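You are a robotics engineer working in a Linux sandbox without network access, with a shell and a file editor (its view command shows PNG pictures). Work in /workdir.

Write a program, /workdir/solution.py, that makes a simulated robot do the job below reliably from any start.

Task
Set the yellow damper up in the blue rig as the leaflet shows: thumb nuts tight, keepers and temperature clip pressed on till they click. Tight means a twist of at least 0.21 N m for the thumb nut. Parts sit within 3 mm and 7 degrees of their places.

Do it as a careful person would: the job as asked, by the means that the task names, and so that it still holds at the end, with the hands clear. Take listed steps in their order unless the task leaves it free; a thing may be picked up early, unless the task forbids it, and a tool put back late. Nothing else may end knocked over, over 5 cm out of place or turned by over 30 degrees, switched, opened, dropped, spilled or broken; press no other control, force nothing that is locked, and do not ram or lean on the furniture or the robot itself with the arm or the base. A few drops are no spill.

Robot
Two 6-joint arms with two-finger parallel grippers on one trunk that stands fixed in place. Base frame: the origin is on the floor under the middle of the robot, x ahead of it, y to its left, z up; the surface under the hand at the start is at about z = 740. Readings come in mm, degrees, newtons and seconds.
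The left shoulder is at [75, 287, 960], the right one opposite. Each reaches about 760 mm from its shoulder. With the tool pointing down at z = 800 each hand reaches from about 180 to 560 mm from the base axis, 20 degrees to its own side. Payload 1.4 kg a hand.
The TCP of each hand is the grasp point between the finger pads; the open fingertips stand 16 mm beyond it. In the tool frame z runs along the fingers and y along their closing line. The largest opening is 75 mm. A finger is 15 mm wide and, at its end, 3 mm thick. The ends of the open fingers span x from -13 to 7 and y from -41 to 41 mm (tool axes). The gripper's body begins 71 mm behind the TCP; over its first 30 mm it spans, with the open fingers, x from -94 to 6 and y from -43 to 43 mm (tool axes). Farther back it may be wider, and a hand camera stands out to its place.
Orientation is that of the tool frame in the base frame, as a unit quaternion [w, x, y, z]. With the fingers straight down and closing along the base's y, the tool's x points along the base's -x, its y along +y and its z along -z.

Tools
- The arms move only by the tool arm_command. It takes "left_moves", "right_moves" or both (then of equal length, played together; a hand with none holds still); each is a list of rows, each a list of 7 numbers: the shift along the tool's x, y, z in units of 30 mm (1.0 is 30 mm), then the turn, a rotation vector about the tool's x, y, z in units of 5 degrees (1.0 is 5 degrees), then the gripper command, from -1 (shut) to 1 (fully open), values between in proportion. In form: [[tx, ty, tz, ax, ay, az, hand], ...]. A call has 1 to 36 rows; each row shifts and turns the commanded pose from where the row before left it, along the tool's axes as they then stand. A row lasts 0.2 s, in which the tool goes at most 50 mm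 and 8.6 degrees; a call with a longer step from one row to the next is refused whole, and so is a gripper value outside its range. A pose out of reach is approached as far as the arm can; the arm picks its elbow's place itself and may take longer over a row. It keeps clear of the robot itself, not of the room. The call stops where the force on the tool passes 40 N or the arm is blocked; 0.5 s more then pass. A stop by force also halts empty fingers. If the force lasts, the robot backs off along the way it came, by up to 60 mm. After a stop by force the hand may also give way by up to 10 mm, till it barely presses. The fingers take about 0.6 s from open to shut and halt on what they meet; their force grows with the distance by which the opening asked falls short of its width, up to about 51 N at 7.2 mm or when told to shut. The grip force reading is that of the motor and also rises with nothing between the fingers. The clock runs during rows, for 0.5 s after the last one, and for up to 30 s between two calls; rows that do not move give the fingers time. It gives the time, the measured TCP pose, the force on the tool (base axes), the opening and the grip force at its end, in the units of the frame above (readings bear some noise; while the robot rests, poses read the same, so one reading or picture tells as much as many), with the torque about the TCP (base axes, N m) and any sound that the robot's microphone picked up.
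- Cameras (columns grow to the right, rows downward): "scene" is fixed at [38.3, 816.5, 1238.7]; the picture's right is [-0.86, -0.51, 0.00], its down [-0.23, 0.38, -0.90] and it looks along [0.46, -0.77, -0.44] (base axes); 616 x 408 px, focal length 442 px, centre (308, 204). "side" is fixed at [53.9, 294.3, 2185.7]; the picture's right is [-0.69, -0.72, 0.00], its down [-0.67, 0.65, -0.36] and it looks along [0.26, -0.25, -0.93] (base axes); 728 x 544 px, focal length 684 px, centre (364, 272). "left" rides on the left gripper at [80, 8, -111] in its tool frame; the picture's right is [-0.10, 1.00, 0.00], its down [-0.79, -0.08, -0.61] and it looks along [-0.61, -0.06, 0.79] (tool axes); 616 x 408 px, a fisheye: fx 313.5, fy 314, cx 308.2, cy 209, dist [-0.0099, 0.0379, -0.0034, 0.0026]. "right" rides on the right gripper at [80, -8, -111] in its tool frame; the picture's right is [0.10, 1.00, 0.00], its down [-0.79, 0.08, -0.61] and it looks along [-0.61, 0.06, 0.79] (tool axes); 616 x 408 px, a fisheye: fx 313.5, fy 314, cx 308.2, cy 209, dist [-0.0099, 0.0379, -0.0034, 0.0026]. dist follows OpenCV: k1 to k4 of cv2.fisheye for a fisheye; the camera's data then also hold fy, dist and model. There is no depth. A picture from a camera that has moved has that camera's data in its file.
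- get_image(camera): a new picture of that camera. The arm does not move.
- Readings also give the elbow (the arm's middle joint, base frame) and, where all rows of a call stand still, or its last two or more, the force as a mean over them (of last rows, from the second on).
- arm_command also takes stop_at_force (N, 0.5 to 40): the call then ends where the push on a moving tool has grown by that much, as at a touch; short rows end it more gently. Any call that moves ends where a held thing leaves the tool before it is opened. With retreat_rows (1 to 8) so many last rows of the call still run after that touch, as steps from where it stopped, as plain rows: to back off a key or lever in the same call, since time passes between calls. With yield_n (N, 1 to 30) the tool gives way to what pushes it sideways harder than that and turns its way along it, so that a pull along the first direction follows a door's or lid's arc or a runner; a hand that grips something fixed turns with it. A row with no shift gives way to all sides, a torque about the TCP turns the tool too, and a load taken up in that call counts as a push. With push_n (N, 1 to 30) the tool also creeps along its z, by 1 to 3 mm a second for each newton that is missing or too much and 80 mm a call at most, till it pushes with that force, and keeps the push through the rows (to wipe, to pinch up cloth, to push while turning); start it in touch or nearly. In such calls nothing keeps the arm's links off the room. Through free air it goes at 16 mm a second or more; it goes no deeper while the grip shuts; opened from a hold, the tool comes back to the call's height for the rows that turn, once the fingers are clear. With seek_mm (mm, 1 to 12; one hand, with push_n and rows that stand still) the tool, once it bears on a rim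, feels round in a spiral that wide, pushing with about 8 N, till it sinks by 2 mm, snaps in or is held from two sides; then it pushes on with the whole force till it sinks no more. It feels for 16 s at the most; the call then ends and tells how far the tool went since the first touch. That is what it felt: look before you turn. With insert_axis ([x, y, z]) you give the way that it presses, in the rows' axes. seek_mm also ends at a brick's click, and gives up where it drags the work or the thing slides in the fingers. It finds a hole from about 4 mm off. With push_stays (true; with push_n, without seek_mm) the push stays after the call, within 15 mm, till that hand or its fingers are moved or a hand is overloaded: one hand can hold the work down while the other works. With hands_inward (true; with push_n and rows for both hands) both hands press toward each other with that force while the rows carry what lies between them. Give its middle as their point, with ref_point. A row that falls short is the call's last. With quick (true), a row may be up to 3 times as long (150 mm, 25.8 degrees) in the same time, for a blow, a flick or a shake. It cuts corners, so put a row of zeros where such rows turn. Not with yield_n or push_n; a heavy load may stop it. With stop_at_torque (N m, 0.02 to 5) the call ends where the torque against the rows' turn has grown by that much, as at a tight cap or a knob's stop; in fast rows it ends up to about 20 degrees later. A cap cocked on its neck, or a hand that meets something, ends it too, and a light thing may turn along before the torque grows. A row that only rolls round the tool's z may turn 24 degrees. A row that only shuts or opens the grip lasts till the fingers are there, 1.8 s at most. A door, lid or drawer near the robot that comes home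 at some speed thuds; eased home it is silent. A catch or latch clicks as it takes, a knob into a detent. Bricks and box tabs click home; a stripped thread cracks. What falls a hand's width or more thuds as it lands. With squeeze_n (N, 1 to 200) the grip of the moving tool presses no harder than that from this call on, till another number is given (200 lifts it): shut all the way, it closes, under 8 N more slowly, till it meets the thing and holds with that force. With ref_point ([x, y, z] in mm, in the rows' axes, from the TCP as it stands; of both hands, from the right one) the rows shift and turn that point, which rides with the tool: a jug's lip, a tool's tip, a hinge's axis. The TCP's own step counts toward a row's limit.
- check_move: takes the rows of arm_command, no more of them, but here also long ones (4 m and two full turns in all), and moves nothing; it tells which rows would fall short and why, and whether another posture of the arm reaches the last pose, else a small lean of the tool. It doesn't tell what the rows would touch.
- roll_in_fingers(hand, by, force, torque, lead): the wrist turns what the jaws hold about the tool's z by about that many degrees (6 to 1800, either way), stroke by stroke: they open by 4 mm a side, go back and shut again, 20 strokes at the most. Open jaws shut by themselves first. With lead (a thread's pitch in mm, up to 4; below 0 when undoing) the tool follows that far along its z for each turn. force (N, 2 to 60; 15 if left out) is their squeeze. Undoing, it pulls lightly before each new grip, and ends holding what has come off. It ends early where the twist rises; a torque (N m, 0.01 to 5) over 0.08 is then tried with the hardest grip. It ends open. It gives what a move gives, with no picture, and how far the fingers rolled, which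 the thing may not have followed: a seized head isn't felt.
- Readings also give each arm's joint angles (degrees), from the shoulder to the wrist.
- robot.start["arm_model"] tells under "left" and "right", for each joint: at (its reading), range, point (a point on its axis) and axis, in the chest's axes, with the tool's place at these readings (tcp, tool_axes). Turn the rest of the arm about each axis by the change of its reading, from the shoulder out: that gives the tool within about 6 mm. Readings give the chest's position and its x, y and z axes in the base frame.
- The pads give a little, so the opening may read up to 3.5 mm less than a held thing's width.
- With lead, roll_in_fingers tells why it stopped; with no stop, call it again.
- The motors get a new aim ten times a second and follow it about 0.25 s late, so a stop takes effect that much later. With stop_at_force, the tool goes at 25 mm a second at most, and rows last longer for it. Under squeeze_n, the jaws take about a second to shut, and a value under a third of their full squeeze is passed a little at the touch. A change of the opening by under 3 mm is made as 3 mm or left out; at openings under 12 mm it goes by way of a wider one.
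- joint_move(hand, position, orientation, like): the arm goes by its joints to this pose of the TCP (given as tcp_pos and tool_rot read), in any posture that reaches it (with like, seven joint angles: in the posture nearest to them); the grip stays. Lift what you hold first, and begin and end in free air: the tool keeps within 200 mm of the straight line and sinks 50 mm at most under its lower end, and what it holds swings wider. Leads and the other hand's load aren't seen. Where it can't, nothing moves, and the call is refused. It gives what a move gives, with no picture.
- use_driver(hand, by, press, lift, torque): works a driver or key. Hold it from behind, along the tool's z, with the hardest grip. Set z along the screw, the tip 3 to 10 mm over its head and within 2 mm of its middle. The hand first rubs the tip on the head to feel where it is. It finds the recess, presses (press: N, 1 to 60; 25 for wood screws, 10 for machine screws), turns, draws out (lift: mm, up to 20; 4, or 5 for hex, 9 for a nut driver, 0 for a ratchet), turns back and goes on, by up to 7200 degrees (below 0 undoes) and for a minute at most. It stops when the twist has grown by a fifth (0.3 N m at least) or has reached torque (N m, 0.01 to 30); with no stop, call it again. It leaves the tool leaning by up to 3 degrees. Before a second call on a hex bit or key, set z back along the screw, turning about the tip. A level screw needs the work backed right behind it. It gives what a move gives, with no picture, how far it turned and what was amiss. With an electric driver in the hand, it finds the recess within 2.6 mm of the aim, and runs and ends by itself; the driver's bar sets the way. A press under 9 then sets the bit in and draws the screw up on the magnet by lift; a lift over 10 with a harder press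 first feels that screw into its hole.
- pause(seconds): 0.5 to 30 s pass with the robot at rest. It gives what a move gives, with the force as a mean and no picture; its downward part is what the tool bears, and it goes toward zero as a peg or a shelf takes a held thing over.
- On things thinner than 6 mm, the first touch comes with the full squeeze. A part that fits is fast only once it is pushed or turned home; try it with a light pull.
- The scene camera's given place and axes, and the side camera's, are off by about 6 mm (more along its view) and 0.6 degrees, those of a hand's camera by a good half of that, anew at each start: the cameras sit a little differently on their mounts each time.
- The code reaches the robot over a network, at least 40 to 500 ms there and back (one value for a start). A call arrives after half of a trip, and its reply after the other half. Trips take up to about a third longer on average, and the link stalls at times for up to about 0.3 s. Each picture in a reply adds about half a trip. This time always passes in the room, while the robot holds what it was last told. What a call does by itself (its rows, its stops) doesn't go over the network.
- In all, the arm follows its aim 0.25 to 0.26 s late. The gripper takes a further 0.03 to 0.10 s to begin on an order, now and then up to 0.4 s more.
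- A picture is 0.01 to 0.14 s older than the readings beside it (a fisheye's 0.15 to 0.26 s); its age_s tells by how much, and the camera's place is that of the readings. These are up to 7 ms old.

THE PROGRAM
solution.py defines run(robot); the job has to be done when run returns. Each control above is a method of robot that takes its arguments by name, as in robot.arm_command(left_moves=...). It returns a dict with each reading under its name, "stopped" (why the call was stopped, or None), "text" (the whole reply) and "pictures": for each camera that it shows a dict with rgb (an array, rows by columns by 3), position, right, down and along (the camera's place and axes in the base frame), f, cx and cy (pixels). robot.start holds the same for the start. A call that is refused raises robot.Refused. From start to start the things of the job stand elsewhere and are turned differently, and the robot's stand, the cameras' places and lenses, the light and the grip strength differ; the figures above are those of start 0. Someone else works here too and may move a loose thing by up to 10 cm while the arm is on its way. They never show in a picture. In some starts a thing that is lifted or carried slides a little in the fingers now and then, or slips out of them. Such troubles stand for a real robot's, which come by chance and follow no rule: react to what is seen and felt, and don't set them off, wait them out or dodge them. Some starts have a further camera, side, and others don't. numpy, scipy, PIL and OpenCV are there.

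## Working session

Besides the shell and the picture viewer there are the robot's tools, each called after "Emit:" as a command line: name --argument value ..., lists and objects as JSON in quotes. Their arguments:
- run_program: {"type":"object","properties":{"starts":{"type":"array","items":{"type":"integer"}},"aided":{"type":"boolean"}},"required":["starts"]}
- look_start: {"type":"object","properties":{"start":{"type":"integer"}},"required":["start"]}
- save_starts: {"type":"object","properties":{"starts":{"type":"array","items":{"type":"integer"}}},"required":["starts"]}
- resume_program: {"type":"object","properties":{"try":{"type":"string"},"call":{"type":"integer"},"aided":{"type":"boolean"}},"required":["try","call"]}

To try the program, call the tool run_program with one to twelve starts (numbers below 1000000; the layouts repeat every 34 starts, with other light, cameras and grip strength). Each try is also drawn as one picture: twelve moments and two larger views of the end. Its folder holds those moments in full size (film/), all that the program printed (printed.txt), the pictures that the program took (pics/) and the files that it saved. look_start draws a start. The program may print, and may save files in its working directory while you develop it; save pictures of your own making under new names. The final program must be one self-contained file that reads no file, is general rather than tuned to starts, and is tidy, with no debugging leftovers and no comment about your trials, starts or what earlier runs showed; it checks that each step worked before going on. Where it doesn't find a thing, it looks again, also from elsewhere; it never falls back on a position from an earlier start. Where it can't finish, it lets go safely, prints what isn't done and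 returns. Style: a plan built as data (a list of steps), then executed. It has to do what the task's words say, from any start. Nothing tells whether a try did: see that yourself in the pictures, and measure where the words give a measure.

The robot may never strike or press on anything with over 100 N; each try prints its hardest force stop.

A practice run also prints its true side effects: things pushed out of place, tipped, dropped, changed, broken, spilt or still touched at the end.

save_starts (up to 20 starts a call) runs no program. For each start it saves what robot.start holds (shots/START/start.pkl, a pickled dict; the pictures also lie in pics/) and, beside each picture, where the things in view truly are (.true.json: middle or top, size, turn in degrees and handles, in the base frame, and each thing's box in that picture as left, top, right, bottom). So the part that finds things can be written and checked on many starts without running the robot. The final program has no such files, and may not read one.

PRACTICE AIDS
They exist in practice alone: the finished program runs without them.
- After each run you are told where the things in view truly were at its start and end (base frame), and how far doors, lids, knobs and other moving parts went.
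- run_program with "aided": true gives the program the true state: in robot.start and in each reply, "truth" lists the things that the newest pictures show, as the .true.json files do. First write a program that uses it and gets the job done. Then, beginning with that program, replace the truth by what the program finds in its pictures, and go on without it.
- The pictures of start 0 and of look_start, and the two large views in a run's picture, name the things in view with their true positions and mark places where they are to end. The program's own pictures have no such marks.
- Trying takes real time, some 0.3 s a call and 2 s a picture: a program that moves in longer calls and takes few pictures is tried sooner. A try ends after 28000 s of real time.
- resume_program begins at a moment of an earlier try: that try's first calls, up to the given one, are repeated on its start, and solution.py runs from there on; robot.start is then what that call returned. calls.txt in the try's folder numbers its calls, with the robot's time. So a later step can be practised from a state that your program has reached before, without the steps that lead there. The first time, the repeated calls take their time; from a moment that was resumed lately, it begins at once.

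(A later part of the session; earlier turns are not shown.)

View /workdir/v/a.png

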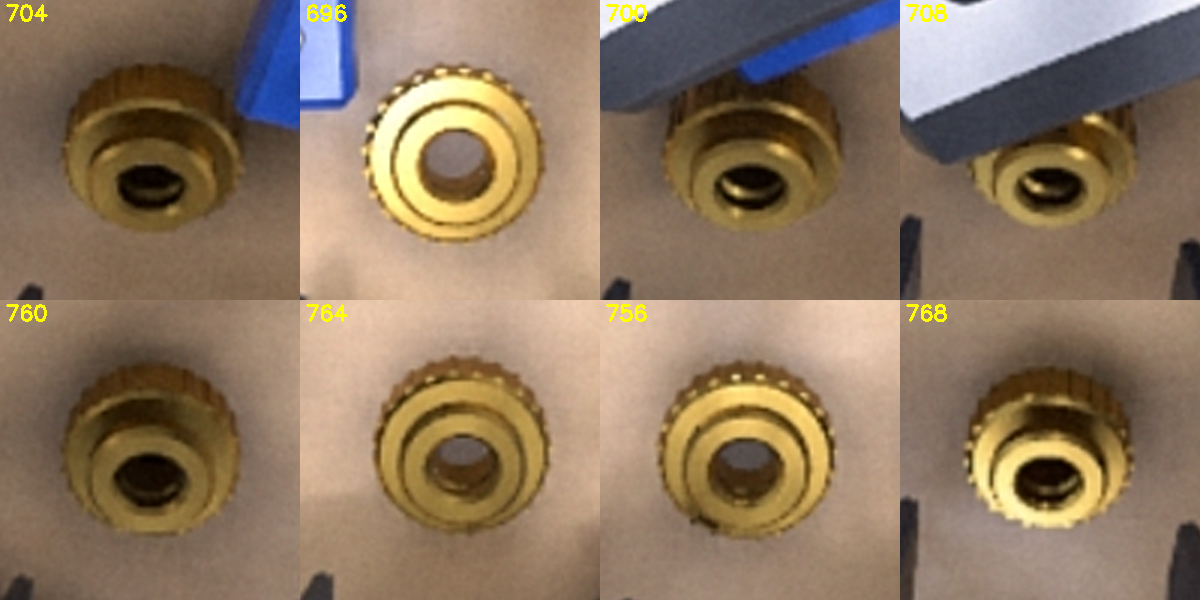

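```bash
cd /workdir; show(){ n=$(grep -n "$2" runs/046_start$1/log.txt | head -1 | cut -d: -f1); echo "--- $1"; sed -n "$((n-$3)),$((n+$4))p" runs/046_start$1/log.txt | grep -v "\] rig \|candidate" | cut -c1-185; }; show 74 "slid too far" 14 26; show 95 "row 1 (left" 5 12; show 95 "in the hand's way" 8 8; show 75 "left the tool" 1 30;  grep -n "passed its limit" runs/046_start99/calls.log | cut -c1-300
```

```text
--- 74
[929 1696] STEP 13 ok cpu 3.29 []
[929 1696] checkpoint c14
[929 1696] == temperature clip on the green band left 36.69 45.40 False 0.00 pitch 50.00 at [ 0.  2. 24.] [-178.96  186.8     9.8 ]
[935 1717] pick look step [ 0.22  0.6  -1.6  -0.   -0.   -0.18] sup 0.53 n 289 0.00
[942 1730] shut 44.60 45.40 [-0.16 -0.06  1.02  0.02 -0.31  0.16]
[947 1740] held step [ 0.16 -0.44  2.53  3.58  0.14  0.17] sup 0.51 n 201
[948 1741] over [ 2.58 -1.9   4.23  0.35 -0.05 -0.47] [-0.66  0.27 -1.  ]
[953 1749] == temperature clip on the green band left 11.37 20.00 True 0.00 pitch 20.00 at [ 0.  0. 38.] [-178.42  192.     -0.  ]
[957 1757] pick look step [-0.23  0.17  0.07  0.   -0.   -0.51] sup 0.50 n 225 0.00
[960 1762] shut 19.10 20.00 [ 0.38  0.46 -0.23  0.12  0.15  0.14]
[965 1769] held step [ 0.32  0.09  0.99 -0.11  0.76  0.02] sup 0.47 n 168
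[965 1769] base step [-0.68  0.69  0.   -0.   -0.   -0.01] sup 0.56 n 381
[968 1772] held step [-4.98  0.49  4.    1.25  5.64 -0.8 ] sup 0.51 n 168
[968 1772] SETBACK it has slid too far in the fingers
[974 1782] held step [ 2.94 -1.91  0.19 -5.33 -6.49  0.97] sup 0.62 n 168
[980 1792] over [ 1.36 -1.79  4.28 -0.3   0.08 -0.28] [-0.46  0.23 -1.  ]
[985 1799] == temperature clip on the green band left 11.27 20.00 True 0.00 pitch 20.00 at [ 0.  0. 38.] [-158.57   -1.5     0.  ]
[989 1804] pick look step [ 0.15 -0.61  0.4   0.    0.    0.56] sup 0.52 n 272 0.00
[992 1809] shut 19.10 20.00 [ 1.44  0.25  0.05  0.09 -0.08  0.21]
[997 1816] held step [ 0.15  0.15  0.82 -0.05  0.73  0.03] sup 0.46 n 171
[997 1816] base step [-0.03  0.01  0.    0.   -0.   -0.03] sup 0.54 n 383
[1000 1819] held step [ 0.31  0.13  0.83 -0.18  0.13  0.12] sup 0.43 n 170
[1000 1819] base step [-0.02  0.05  0.   -0.   -0.    0.02] sup 0.55 n 378
[1002 1822] over [ 0.79 -0.34  4.11 -0.13  0.07 -0.12] [-0.27  0.05 -1.  ]
[1004 1825] dipped 9.24 [-2.09 -0.14  8.76 -0.02  1.41  0.17] [-4.8  1.  -0.8]
[1007 1827] held step [-2.59  0.32  2.4   0.13  2.11  0.02] sup 0.59 n 171
[1007 1827] SETBACK it has slid too far in the fingers
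[1019 1849] after step [-0.42  0.44  1.28  0.09 -0.04  0.18] sup 0.51 n 585 [0.51, 0.51, 0.29, 0.28, 0.19, 0.21, 0.23]
[1019 1849] after step [-0.42  0.44  1.28  0.09 -0.04  0.18] sup 0.51 n 585 [0.51, 0.51, 0.29, 0.28, 0.19, 0.21, 0.23]
[1019 1849] there 0.51 0.10 0.74
[1019 1849] again temperature clip [(array([-1.36, 88.15, 79.98]), 0)] []
[1019 1849] == temperature clip on the green band left 16.24 20.00 True 0.00 pitch 20.05 at [ 0.  0. 38.] [-1.34 88.19 55.28]
[1023 1857] pick look step [-0.07  0.61  0.1   0.   -0.   -0.65] sup 0.42 n 220 0.16
[1026 1862] shut 19.10 20.00 [ 1.54  0.71 -0.54  0.18 -0.3   0.03]
[1031 1867] held step [ 0.2   0.28  0.61  0.2   0.58 -0.16] sup 0.49 n 170
--- 95
[467 885] STEP 8 ok cpu 3.58 []
[467 885] checkpoint c9
[467 885] == thumb nut tight on the load cell pin left 2.83 30 True 120.00 pitch 10.00 at [ 0.  0. 10.] [-167.03  404.42    0.  ]
[471 895] pick look step [0.33 0.19 0.09 0.   0.   0.  ] sup 0.52 n 156 0.00
[475 902] shut 28.80 30 [-0.46  0.11 -0.4   0.13 -0.34  0.1 ]
[478 905] SETBACK stopped in row 1 (left hand): the held thing left the tool; the commanded pose is now the measured one
[510 950] closer [-166.73  405.25    9.95] 0.00 3
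[510 950] made out [(array([-166.59,  406.04,    9.95]), 0, np.float64(0.43)), (array([-166.88,  405.87,    5.55]), 180, np.float64(0.37))]
--- 95
[920 1775] over [ 3.4  -1.59  2.84  0.22 -0.16  0.31] [-0.85  0.35 -1.  ]
[925 1783] == temperature clip on the green band right 30.61 24.00 False 0.00 pitch 50.00 at [ 0.  4. 44.] [-184.91  163.35    9.8 ]
[932 1808] pick look step [-0.5   4.55 -1.07  0.    0.    0.28] sup 0.55 n 286 0.00
[942 1825] shut 23.00 24.00 [ 0.36  1.27  0.14  0.1  -0.08  0.19]
[947 1836] held step [-0.   -0.01  0.11  0.03  0.63 -0.03] sup 0.69 n 122
[952 1845] over [ 2.12  0.5   3.41 -0.9   0.52  0.21] [-0.92 -0.39 -1.  ]
[956 1851] == temperature clip on the green band left 8.05 24.00 True 0.00 pitch 5.00 at [ 0.  0. 44.] [-222.38 -241.46   -0.  ]
[963 1868] pick look step [ 1.   -1.49  0.12  0.    0.    1.09] sup 0.47 n 285 0.00
[971 1882] SETBACK something is in the hand's way
[1005 1936] closer [-219.73 -244.87   24.7 ] 0.00 3
--- 75
[650 1338] shut 15.40 16 [ 0.98 -0.14 -1.48  0.98  1.26  0.31]
[653 1344] SETBACK stopped in row 7 (right hand): the held thing left the tool; the commanded pose is now the measured one
[669 1380] after step [-0.15 -0.85  0.32  0.05 -0.01  0.93] sup 0.08 n 686 [0.08, 0.09, 0.08, 0.08, 0.09, 0.07, 0.07]
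[669 1380] after step [-0.15 -0.85  0.32  0.05 -0.01  0.93] sup 0.08 n 686 [0.08, 0.09, 0.08, 0.08, 0.09, 0.07, 0.07]
[669 1380] there 0.08 0.52 0.13
[697 1430] closer [-157.36   56.45    9.99] 0.00 3
784:875 arm_command 1547.8 left [396.4, 224.2, 800.0] F[-1.1, 0.0, 5.6] T[-0.3, -0.45, -0.14] w14.8 {'left_moves': 10} heard: snap | stops so far: 1, the hardest at 48 N | stopped in row 7 (left hand): the force on the tool passed its limit at 48 N (the readings are from after the stop); the command
```

```bash
cd /workdir && ls && wc -l src/*
```

```text
__pycache__
ba.py
ba2.py
bm.py
build.sh
c1.py
c1x.py
c2.py
c3.py
c4.py
c5.py
cl.sh
col.py
cr.py
crop.py
ct.py
cu.py
cz.py
cz2.py
d1.py
d2.py
d3.py
d4.py
dev.py
dv.py
e.py
e1.py
e10.py
e11.py
e12.py
e13.py
e14.py
e15.py
e16.py
e17.py
e2.py
e3.py
e9.py
ed.py
ex.py
f1.py
fv.py
g1.py
g2.py
g3.py
g4.py
g5.py
g6.py
g7.py
h1.py
hc.py
hr.py
id1.py
id2.py
k0.py
k1.py
kin.py
kp.py
l1.py
lg.sh
lib_cam.py
lp.py
m1.py
m2.py
mk.py
mv.py
o1.py
off.py
opt_look.py
p1.py
p2.py
p3.py
p4.py
p5.py
p6.py
pics
pl.py
plot.py
r1.py
r2.py
r3.py
runs
s1.py
s2.py
s3.py
sh.py
shots
sol.py
sol_046.py
solution.py
src
src_bak1
src_bak2
src_bak3
src_bak4
src_bak5
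src_bak6
st.py
start0
t0.py
t1.py
t2.py
t3.py
t4.py
t5.py
t9.py
t_conf.py
t_d.py
t_f.py
t_f2.py
t_flip.py
t_held.py
t_k.py
t_k2.py
t_los.py
t_none.py
t_s.py
t_s0.py
t_slid.py
t_w2.py
t_why.py
v
vw.py
    80 src/a_geom.py
   108 src/b_arm.py
   141 src/c_shape.py
    76 src/d_models.py
   203 src/d_parts.py
   158 src/e_view.py
   225 src/f_hand.py
   121 src/g_calibrate.py
   179 src/h_find.py
   249 src/i_plan.py
    51 src/j_steps.py
   171 src/k_bench.py
   473 src/l_fitter.py
    11 src/m_run.py
  2246 total
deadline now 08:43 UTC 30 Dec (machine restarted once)
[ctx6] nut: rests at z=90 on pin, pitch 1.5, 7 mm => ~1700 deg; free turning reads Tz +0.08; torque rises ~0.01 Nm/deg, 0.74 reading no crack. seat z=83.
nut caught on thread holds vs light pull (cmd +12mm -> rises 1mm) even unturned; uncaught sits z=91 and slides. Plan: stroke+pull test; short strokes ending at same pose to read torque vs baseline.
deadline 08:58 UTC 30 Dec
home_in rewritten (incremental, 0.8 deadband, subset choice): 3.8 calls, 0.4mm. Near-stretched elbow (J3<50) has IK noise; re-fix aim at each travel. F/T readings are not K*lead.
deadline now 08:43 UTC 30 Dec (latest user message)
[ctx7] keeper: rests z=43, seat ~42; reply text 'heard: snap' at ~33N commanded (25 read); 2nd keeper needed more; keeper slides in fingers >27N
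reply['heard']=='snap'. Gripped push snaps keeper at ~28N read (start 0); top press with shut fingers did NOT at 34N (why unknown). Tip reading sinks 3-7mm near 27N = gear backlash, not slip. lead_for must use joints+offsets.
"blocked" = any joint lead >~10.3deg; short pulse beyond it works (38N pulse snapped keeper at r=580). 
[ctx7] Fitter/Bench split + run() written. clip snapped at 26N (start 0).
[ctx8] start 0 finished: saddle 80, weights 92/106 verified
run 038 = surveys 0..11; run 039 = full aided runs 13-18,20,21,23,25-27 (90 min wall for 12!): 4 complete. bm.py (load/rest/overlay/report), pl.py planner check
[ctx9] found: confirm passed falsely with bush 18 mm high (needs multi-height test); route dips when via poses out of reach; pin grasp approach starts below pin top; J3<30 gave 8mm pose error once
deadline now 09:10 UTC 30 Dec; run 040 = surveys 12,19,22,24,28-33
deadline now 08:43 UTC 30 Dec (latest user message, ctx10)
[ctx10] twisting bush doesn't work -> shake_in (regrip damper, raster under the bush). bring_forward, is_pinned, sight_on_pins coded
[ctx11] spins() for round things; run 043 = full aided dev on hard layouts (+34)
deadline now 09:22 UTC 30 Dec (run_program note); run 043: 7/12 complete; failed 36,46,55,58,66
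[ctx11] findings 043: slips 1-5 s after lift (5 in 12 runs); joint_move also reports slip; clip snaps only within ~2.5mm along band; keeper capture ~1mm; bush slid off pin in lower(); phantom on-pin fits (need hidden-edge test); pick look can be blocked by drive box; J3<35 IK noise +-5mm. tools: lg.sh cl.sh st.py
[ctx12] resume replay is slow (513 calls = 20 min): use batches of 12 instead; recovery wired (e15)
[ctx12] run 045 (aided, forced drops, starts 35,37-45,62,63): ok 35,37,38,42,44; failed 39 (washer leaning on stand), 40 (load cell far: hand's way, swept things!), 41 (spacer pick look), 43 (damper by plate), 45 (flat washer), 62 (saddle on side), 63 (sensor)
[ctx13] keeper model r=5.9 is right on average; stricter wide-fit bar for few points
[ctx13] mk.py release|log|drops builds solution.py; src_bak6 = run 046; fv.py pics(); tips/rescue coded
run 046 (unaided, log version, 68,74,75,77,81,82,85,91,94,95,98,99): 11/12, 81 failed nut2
```

```bash
cd /workdir && cat src/d_parts.py src/h_find.py
```

```text
# ---------------------------------------------------------------- the parts (z = 0 at the bottom)

def ring(radius, bore, height, bevel, foot=0.6):
    shape = Shape(1.2).cylinder((0, 0), radius, (foot, height - 0.1), "foot sides")
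    return shape.circle((0, 0, height), radius - bevel).circle((0, 0, height), bore)


def block(xs, ys, height, holes, pin_top):
    """A block with dowel holes and an upright pin at the origin."""
    shape = Shape(1.5).box(xs, ys, (0.2, height), "top foot sides")
    for hole in holes:
        shape.circle((*hole, height), 4.2)
    return shape.cylinder((0, 0), 4.9, (height, pin_top - 0.2), "sides").circle((0, 0, pin_top), 3.8)


def bush_shape():
    return ring(14.2, 5.1, 27.2, 0.35, 20).cylinder((0, 0), 10.35, (2, 20), "foot sides").circle((0, 0, 0), 5.1)


def nut_shape():
    return ring(14.8, 5.5, 15.6, 0.4, 6).cylinder((0, 0), 10, (0, 6), "").circle((0, 0, 0), 5.5)


def keeper_shape():
    shape = Shape(1.0).cylinder((0, 0), 7.8, (0.5, 13), "foot sides").cylinder((0, 0), 5.9, (13, 14.7), "top")
    return shape.circle((0, 0, 0), 3.2)


def damper_shape():
    shape = Shape(1.5)
    for y in (-125, 125):
        shape.cylinder((0, y), 16.8, (8.6, 27.2), "top foot sides").circle((0, y, 28), 11.8)
    shape.spacing = 2.5
    shape.cylinder((0, 18), 18, (-16.7, 104.9), "top foot sides", 1).cylinder((0, 18), 5.3, (-108, -16.7), "sides", 1)
    return shape.circle((0, 54.6, 18), 18, 1).circle((0, 75.7, 18), 18, 1)


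def sensor_shape():
    shape = Shape(1.2)
    for y in (-100, 100):
        shape.cylinder((0, y), 7.3, (5, 11.3), "top").circle((0, y, 11.3), 3.9)
    shape.spacing = 2.0
    shape.box((-8, 8), (-23, 85), (1.7, 14.2), "top foot sides").rectangle((-4.7, 4.7), (-0.2, 60.2), 15.9)
    return shape.cylinder((0, 8), 2.5, (-93, -23), "", 1)


def clip_shape():
    shape = Shape(1.5).box((-22.7, 22.7), (-9.6, 9.6), (26.2, 30.5), "top foot sides")
    for xs in ((-22.7, -19), (19, 22.7)):
        shape.box(xs, (-9.6, 9.6), (0.5, 26.2), "foot sides")
    shape.box((-11.8, 11.8), (-9.6, 9.6), (31, 46), "sides").rectangle((-11.6, 11.6), (-8.2, 8.2), 47.5)
    return shape.circle((-5, 0, 48.3), 1.9).circle((5, 0, 48.3), 1.9)


def stand_shape():
    shape = Shape(2.0).box((-25, 25), (-55, 55), (0.5, 7.5), "top")
    for y in (-30, 30):
        shape.cylinder((0, y), 7.5, (7.5, 19), "").cylinder((0, y), 3.5, (19, 26), "")
    return shape


def leaflet_shape():
    """The leaflet, which leans back from its foot at x = 0."""
    shape, lean = Shape(4.0), 0.554
    for z in range(0, 280, 20):
        shape.box((lean * z, lean * z + 40), (-210, 210), (z, z + 20), "")
    return shape.path([(100 * lean, -210, 100), (0, -210, 2), (0, 210, 2), (100 * lean, 210, 100)])


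def holds(points, axes, width, cost=0.0, spot=FINGER_END):
    """Ways to pinch a part: where a spot of the fingers meets it, and along which axis. Later points cost more."""
    return [(np.array(point, float), axis, width, cost + 0.25 * rank, np.array(spot, float))
            for rank, point in enumerate(points) for axis in axes]


def round_holds(ys, z, rises, width, cost=0.0, most=24):
    """Ways to pinch a round bar that lies along y at a height z, also with the hand rolled about it."""
    return [hold for roll in range(-most, most + 1, 8) for hold in holds(
        [(0, y, z) + rise * turn(Y, roll) @ Z for y in ys for rise in rises],
        [turn(Y, roll) @ axis for axis in ACROSS], width, cost + min(abs(roll) / 8, 3))]


def up(x, y, heights):
    return [(x, y, z) for z in heights]


def lying(shape, rotation):
    """The pose in which a shape, so turned, touches the table about the origin."""
    points = skin_of(shape, 1.0) @ rotation.T
    return frame(-np.r_[points[:, :2].mean(0), points[:, 2].min()], rotation)


ACROSS, LENGTHWISE = (X, -X), (Y, -Y)
ALL_ROUND = [turn(Z, yaw) @ X for yaw in range(0, 360, 15)]
UPRIGHT = frame()
ROUND = 24


@dataclass(eq=False)
class Kind:
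    name: str
    shape: Shape
    colours: tuple             # its colours, as the pictures are sorted into them
    level: float               # the height at which its outline is sought
    symmetry: int = 1          # how many times it repeats in a turn about its z
    holds: list = field(default_factory=list)
    rests: tuple = (UPRIGHT,)  # the poses in which it can lie on the table
    lookalikes: tuple = ()     # the moves about its middle after which its outline is about the same
    plainly: float = 0.35      # the share of its edges that pictures confirm at the least
    weight: float = 0.0        # N, where it matters
    eyes: tuple = ((0, 0, 0),)  # where it goes on pins, if they are far apart
    topples: tuple = ()        # the turns (axis, degrees) after which it can come to rest when it falls
    rescues: list = field(default_factory=list)  # further holds by which to pick it up then

    def tumbles(self):
        return tuple(lying(self.shape, turn(*topple)) for topple in self.topples)

    def period(self, rest):
        """After how many degrees about the upright it lies the same again."""
        return 360 / self.symmetry if abs(rest[2, 2]) > 0.98 else 360


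LEAFLET = Kind("leaflet", leaflet_shape(), ("grey", "teal", "blue"), 2,
               lookalikes=[flat(0, y, 0) for y in (-50, -25, 25, 50)])
STAND = Kind("washer stand", stand_shape(), ("grey",), 2, 2)
LOAD_CELL = Kind("load cell", block((-18, 18), (-18, 80), 20, [(0, 41), (0, 67)], 71), ("grey", "purple"), 18, 1,
                 holds([(0, y, 14) for y in (32, 42, 22)], ACROSS, 36) + holds(up(0, 0, (36, 46)), ALL_ROUND, 9.6, 2),
                 lookalikes=[flat(0, 0, 0, 180)], weight=2.3, topples=((Y, 90), (Y, -90), (X, -146)))
CROSSHEAD = Kind("crosshead", block((-28, 28), (-42, 17), 20, [(-17, -28), (17, -28)], 71), ("red",), 9, 1,
                 holds([(0, y, 14) for y in (-12, -4)], ACROSS, 56) + holds([(0, -12.5, 14)], LENGTHWISE, 59)
                 + holds(up(0, 0, (36, 46)), ALL_ROUND, 9.6, 1),
                 lookalikes=[flat(0, 0, 0, yaw) for yaw in (90, 180, 270)], weight=1.9,
                 topples=((Y, 90), (Y, -90), (X, 90), (X, -90), (X, 126)))
SPACER = Kind("spacer", ring(14.65, 5.1, 12, 0.6), ("teal",), 8, ROUND, holds(up(0, 0, (9.5, 11, 12.5, 14)), [X], 29),
              topples=((X, 90),), rescues=holds(up(0, 0, (6,)), [X], 29))
DAMPER = Kind("damper", damper_shape(), ("yellow", "green", "grey"), 18, 1,
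              round_holds((25, 35, 45, 55), 18, (-3, 1), 36), weight=6.3, eyes=((0, 125, 0), (0, -125, 0)),
              topples=((Y, 30), (Y, -30), (Y, 90), (Y, -90)), rescues=round_holds((30, 50), 18, (0, 4), 36, 1, 128))
BUSH = Kind("bush", bush_shape(), ("red",), 18, ROUND, holds(up(0, 0, (24, 26, 28, 30)), [X], 29),
            topples=((X, 180), (X, 78)), rescues=holds(up(0, 0, (6, 2)), [X], 21))
WASHER = Kind("washer", ring(15.7, 5.6, 3.1, 0), ("grey",), 2, ROUND, holds(up(0, 0, (3, 4.5, 6)), [X], 32), plainly=0.17,
              rescues=[hold for corner in FINGER_CORNERS for hold in holds(up(0, 0, (1.6, 2.3)), [X], 32, 3, corner)])
NUT = Kind("thumb nut", nut_shape(), ("yellow",), 8, ROUND, holds(up(0, 0, (10, 11.5, 13, 14.5)), [X], 30), plainly=0.3,
           topples=((X, 180), (X, 90)), rescues=holds(up(0, 0, (5, 3.5)), [X], 30))
SENSOR = Kind("sensor", sensor_shape(), ("purple", "grey"), 8, 1,
              holds([(0, y, z) for y in (20, 5, 35, 50) for z in (10, 13)], ACROSS, 16)
              + round_holds((-42, -52), 8, (2.5, 4.5), 5, 10), eyes=((0, 100, 0), (0, -100, 0)),
              topples=((Y, 90), (Y, -90), (Y, 180)), rescues=round_holds((-34,), 8, (3, 5), 5, 10, 176))
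KEEPER = Kind("keeper", keeper_shape(), ("grey",), 8, ROUND, holds(up(0, 0, (9.5, 11, 12.5, 14)), [X], 16),
              topples=((X, 180), (X, 90)), rescues=holds([(0, y, z) for z in (2, 12.5) for y in (-4.5, 4.5)], [X], 16))
CLIP = Kind("temperature clip", clip_shape(), ("green",), 8, 2,
            holds([(0, y, z) for z in (41, 44) for y in (0, 4)], ACROSS, 24) + holds(up(0, 0, (38, 41)), [Y], 20, 5)
            + holds([(0, y, 24) for y in (2, 4.5)], ACROSS, 45.4, 1) + holds([(0, y, 36.6) for y in (2, 4.5)], (Z, -Z), 21.5, 2),
            (frame((0, 25, 9.8), turn(X, 90)), UPRIGHT), topples=((Y, 90), (X, 180)),
            rescues=holds([(x, 0, 22) for x in (-20, 20)], [Y], 19.2))
SADDLE = Kind("saddle", block((-46, 46), (-13, 13), 11.7, [(-34, 0), (34, 0)], 45), ("grey",), 8, 2,
              holds(up(0, 0, (9.5, 11, 12.5)), [Y], 26) + holds(up(0, 0, (25, 30)), ALL_ROUND[:12], 9.6, 1),
              topples=((X, 90), (Y, 141)), rescues=holds([(x, 0, 5) for x in (0, -20, 20)], [Y], 26))
WEIGHT = Kind("weight", ring(24.8, 5.4, 13.2, 0), ("grey",), 8, ROUND, holds(up(0, 0, (9.5, 11, 12.5, 14)), [X], 50),
              weight=1.7, topples=((X, 90),), rescues=holds(up(0, 0, (6,)), [X], 50))


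@dataclass(eq=False)
class Thing:
    kind: Kind
    pose: np.ndarray
    handled: bool = False

    @property
    def body(self):
        return self.kind.shape, self.pose

    @property
    def eyes(self):
        return apply(self.pose, self.kind.eyes)

    @property
    def middle(self):
        return apply(self.pose, self.kind.shape.middle)

    @property
    def tumbled(self):
        """Whether it lies otherwise than in one of its rests."""
        return all(abs(self.pose[2, 2] - rest[2, 2]) > 0.3 or norm(np.abs(self.pose[2, :3]) - np.abs(rest[2, :3])) > 0.2
                   for rest in self.kind.rests)

    @property
    def spin(self):
        """The degrees about the upright that move its ends by 1 mm; 0 if no turn changes it."""
        return 60 / self.kind.shape.reach * (self.kind.period(self.pose) > 360 / ROUND)

    def distance(self, points):
        return self.kind.shape.distance(apply(inverse(self.pose), points))

    def overlaps(self, other):
        return other.distance(apply(self.pose, self.kind.shape.points)).min() < -2 or self.apart(other.pose) < 12

    def apart(self, pose):
        """How far its middle is from where it would be at that pose."""
        return norm(self.middle - apply(pose, self.kind.shape.middle))


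# ---------------------------------------------------------------- finding things on the table

# Redness and yellowness of each colour, and their spreads, with the wood scaled to WOOD.
WOOD = np.array([200, 170, 135], np.float32)
COLOURS = {"wood": (0.18, 0.29, 0.07, 0.075), "grey": (-0.01, -0.07, 0.08, 0.10),
           "teal": (-0.40, -0.32, 0.13, 0.13), "red": (0.78, 0.52, 0.2, 0.2),
           "yellow": (0.18, 0.62, 0.10, 0.16), "purple": (0.17, -0.55, 0.12, 0.15),
           "green": (-0.55, 0.18, 0.22, 0.2), "blue": (-0.45, -0.95, 0.2, 0.22)}
TOP = np.array([[-285.0, 260.0], [-580.0, 580.0]])  # the part of the table where things can be
BEHIND_LEAFLET = Shape().box((0, 300), (-212, 212), (0, 30))
CELL = 2.0


def cells(area, z, cell=CELL):
    return np.stack(np.meshgrid(np.arange(*area[0], cell), np.arange(*area[1], cell), z, indexing="ij"), -1)[:, :, 0]


def is_inside(area, pose):
    return np.all((area[:, 0] < pose[:2, 3]) & (pose[:2, 3] < area[:, 1]))


def wood_colour(views):
    points = cells(TOP - ((0, 120), (0, 0)), 0.0, 20).reshape(-1, 3)
    points = points[RIG.distance(points) > 20]
    near = [points[view.sees(points) & (norm(points - view.pose[:3, 3]) < 450)] for view in views]
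    return np.median(np.vstack([sample(view.rgb, view.project(own)[None])[0]
                                for view, own in zip(views, near) if len(own)]), 0).astype(np.float32)


def sort_colours(view):
    """For each pixel the index of its colour."""
    if view.labels is None:
        red, green, blue = cv2.split(cv2.GaussianBlur(view.rgb, (0, 0), 0.7) * (WOOD / view.hand.wood))
        light = (red + green + blue) / 3 + 4
        redness, yellowness = (red - green) / light, ((red + green) / 2 - blue) / light
        view.labels = np.argmin([((redness - r) / dr) ** 2 + ((yellowness - y) / dy) ** 2 + np.float32(2 * np.log(dr * dy))
                                 for r, y, dr, dy in COLOURS.values()], 0).astype(np.uint8)
    return view.labels


def colour_share(views, thing, others):
    """How much of a thing has its own colours in the views."""
    labels = []
    for view in views:
        points = view.unhidden(apply(thing.pose, skin_of(thing.kind.shape, 2.0)), others)
        if len(points):
            labels.extend(sample(sort_colours(view), view.project(points)[None], cv2.INTER_NEAREST)[0])
    return np.isin(labels, [list(COLOURS).index(colour) for colour in thing.kind.colours]).sum() / max(len(labels), 1)


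class ColourMap:
    """The share of each colour that the views show at the cells of one level over the table or the rig's plate."""

    def __init__(self, views, area, floor, level):
        self.points, self.floor, self.ruled_out = cells(area, floor + level), floor, 0
        votes = np.zeros((len(COLOURS),) + self.points.shape[:2], np.float32)
        rows, columns = np.indices(votes.shape[1:])
        for view in views:
            pixels, toward = view.project(self.points), view.pose[:3, 3] - self.points
            weight = (300 ** 2 * toward[..., 2] / norm(toward) ** 3) ** 2 * sample(view.free, pixels, cv2.INTER_NEAREST)
            weight *= np.where(sample(view.rgb, pixels).max(-1) > 245, 0.1, 1)  # glare has no colour
            votes[sample(sort_colours(view), pixels, cv2.INTER_NEAREST), rows, columns] += weight
        self.shares = dict(zip(COLOURS, votes / (votes.sum(0) + 1e-3)))
        self.open = np.float32((RIG.distance(cells(area, floor - 1.0)) < 0) | (floor == 0))

    def rule_out(self, bodies):
        """Rules out the cells on and about the bodies that are known."""
        for shape, pose in bodies[self.ruled_out:]:
            shape, margin = BEHIND_LEAFLET if shape is LEAFLET.shape else shape, 0 if shape is RIG else 3
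            near = norm(self.points[..., :2] - pose[:2, 3]) < shape.reach + margin
            local = apply(inverse(pose), self.points[near] * (1, 1, 0))
            self.open[near] *= np.min([shape.distance(local + (self.floor + z) * pose[2, :3]) for z in (2, 10, 18)], 0) > margin
        self.ruled_out = len(bodies)

    def matches(self, kind, rest, count):
        """The likeliest poses of a kind, as (score, pose), the best first."""
        share = sum(self.shares[colour] for colour in kind.colours) * self.open
        corners = apply(rest, kind.shape.points)
        centred = shifted(rest, np.r_[-(corners.min(0) + corners.max(0))[:2] / 2, self.floor])
        half = CELL * np.ceil(norm(np.ptp(corners[:, :2], axis=0)) / 2 / CELL + 5)
        levels = self.floor + np.arange(0, corners[:, 2].max(), 3) if Thing(kind, rest).tumbled else [self.points[0, 0, 2]]
        gaps = np.min([kind.shape.distance(apply(inverse(centred), cells([(-half, half + 1)] * 2, z))) for z in levels], 0)
        core, halo = gaps < 0, (gaps > 2) & (gaps < 9)
        template = (core / core.sum() - halo / halo.sum()).astype(np.float32)
        period = kind.period(rest)
        yaws = np.linspace(0, period, int(period / min(15, 500 / half)), endpoint=False)
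        scores = np.array([cv2.filter2D(share, -1, cv2.warpAffine(
            template, cv2.getRotationMatrix2D((half / CELL,) * 2, yaw, 1), template.shape),
            borderType=cv2.BORDER_REPLICATE) for yaw in yaws])
        found = []
        while len(found) < count and scores.max() > 0.25:
            index, row, column = np.unravel_index(scores.argmax(), scores.shape)
            found.append((scores.max(), flat(*self.points[row, column, :2], 0, yaws[index]) @ centred))
            alike = np.abs(wrap(yaws - yaws[index], period)) < 45
            scores[alike, max(row - 8, 0):row + 9, max(column - 8, 0):column + 9] = 0
        return found


def closest_views(views, thing, count=4):
    points = apply(thing.pose, thing.kind.shape.points[::4])
    merits = [view.sees(points).mean() / np.mean(norm(points - view.pose[:3, 3])) for view in views]
    return [views[index] for index in np.argsort(merits)[::-1][:count] if merits[index] > 0]


def settle(views, thing, others=(), reaches=(8, 4, 2, 2), spread=6.0):
    """Fits a thing that lies on a level top to the views; returns the fit."""
    fit = fit_edges(views, [thing.body], thing.pose[:3, 3], spread * np.array([1, 1, 0, 0, 0, thing.spin]), others, reaches)
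    thing.pose = nudged(thing.pose, fit.step)
    return fit


def settle_any_way_round(views, thing, others):
    """Fits a thing in each of the poses in which its outline is about the same; returns the best support."""
    points = thing.kind.shape.points
    middle, best = frame((points.min(0) + points.max(0)) / 2), (0.0, thing.pose)
    for move in (frame(), *thing.kind.lookalikes * (not thing.tumbled)):
        turned = Thing(thing.kind, thing.pose @ middle @ move @ inverse(middle))
        settle(views, turned, others, (12, 6))
        best = max(best, (settle(views, turned, others, spread=3).support, turned.pose), key=lambda pair: pair[0])
    support, thing.pose = best
    return support


def settle_leaning(views, thing, others):
    """Fits a thing that may lean on something, and keeps that pose if it is clearly better. Returns the support."""
    level = settle(views, thing, others, (4, 2, 2), 2).support
    extent = np.ptp(thing.kind.shape.points, axis=0) / 2
    spread = np.r_[3, 3, 3, 200 / np.maximum(np.roll(extent, 1), np.roll(extent, 2))]
    fit = fit_edges(views, [thing.body], thing.middle, covariance(spread, thing.pose), others, (10, 6, 4, 2, 2))
    if fit.support < level + 0.08:
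        return level
    thing.pose = nudged(thing.pose, fit.step, thing.middle)
    return fit.support


class Seeker:
    """Seeks things in an area that views show, beside the bodies that are known."""

    def __init__(self, views, area, known):
        self.views, self.area, self.known, self.maps = views, area, list(known), {}

    def colour_map(self, floor, level):
        if (floor, level) not in self.maps:
            self.maps[floor, level] = ColourMap(self.views, self.area, floor, level)
        self.maps[floor, level].rule_out(self.known)
        return self.maps[floor, level]

    def candidates(self, kind, matches, least_support):
        """The things that fit the views near these (score, pose), the likeliest first."""
        ranked = []
        for score, pose in matches:
            thing = Thing(kind, pose)
            support = settle_any_way_round(closest_views(self.views, thing), thing, self.known)
            if support > least_support and score > 0.35:
                ranked.append((support * np.sqrt(score), thing))
                note("candidate", kind.name, thing.middle, tilt_of(thing.pose), yaw_of(thing.pose), float(score), support)
        return [thing for _, thing in sorted(ranked, key=lambda pair: -pair[0])]

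    def resting(self, wanted):
        """Finds things of the wanted kinds (one entry for each thing) that rest on the table, the plainest first."""
        found, missing = [], list(wanted)
        for least_support in (0.45, 0.38, 0.3):
            for kind in list(dict.fromkeys(missing)):
                colour_map = self.colour_map(0.0, kind.level)
                matches = [match for rest in kind.rests for match in colour_map.matches(kind, rest, missing.count(kind) + 4)]
                for thing in self.candidates(kind, matches, least_support):
                    if kind in missing and not any(thing.overlaps(other) for other in found):
                        found.append(thing), missing.remove(kind), self.known.append(thing.body)
        return found

    def fallen(self, kind, perches):
        """What may be a part that lies any way up on the table or the rig's plate, or at one of the perches."""
        matches = [(0.6, pose) for pose in perches if is_inside(self.area, pose)]
        for floor, rest in itertools.product((0.0, PLATE_TOP), kind.rests + kind.tumbles):
            level = 6 * round(apply(rest, kind.shape.middle)[2] / 6) if Thing(kind, rest).tumbled else kind.level
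            matches += self.colour_map(floor, level).matches(kind, rest, 4)
        return self.candidates(kind, matches, 0.25)
```

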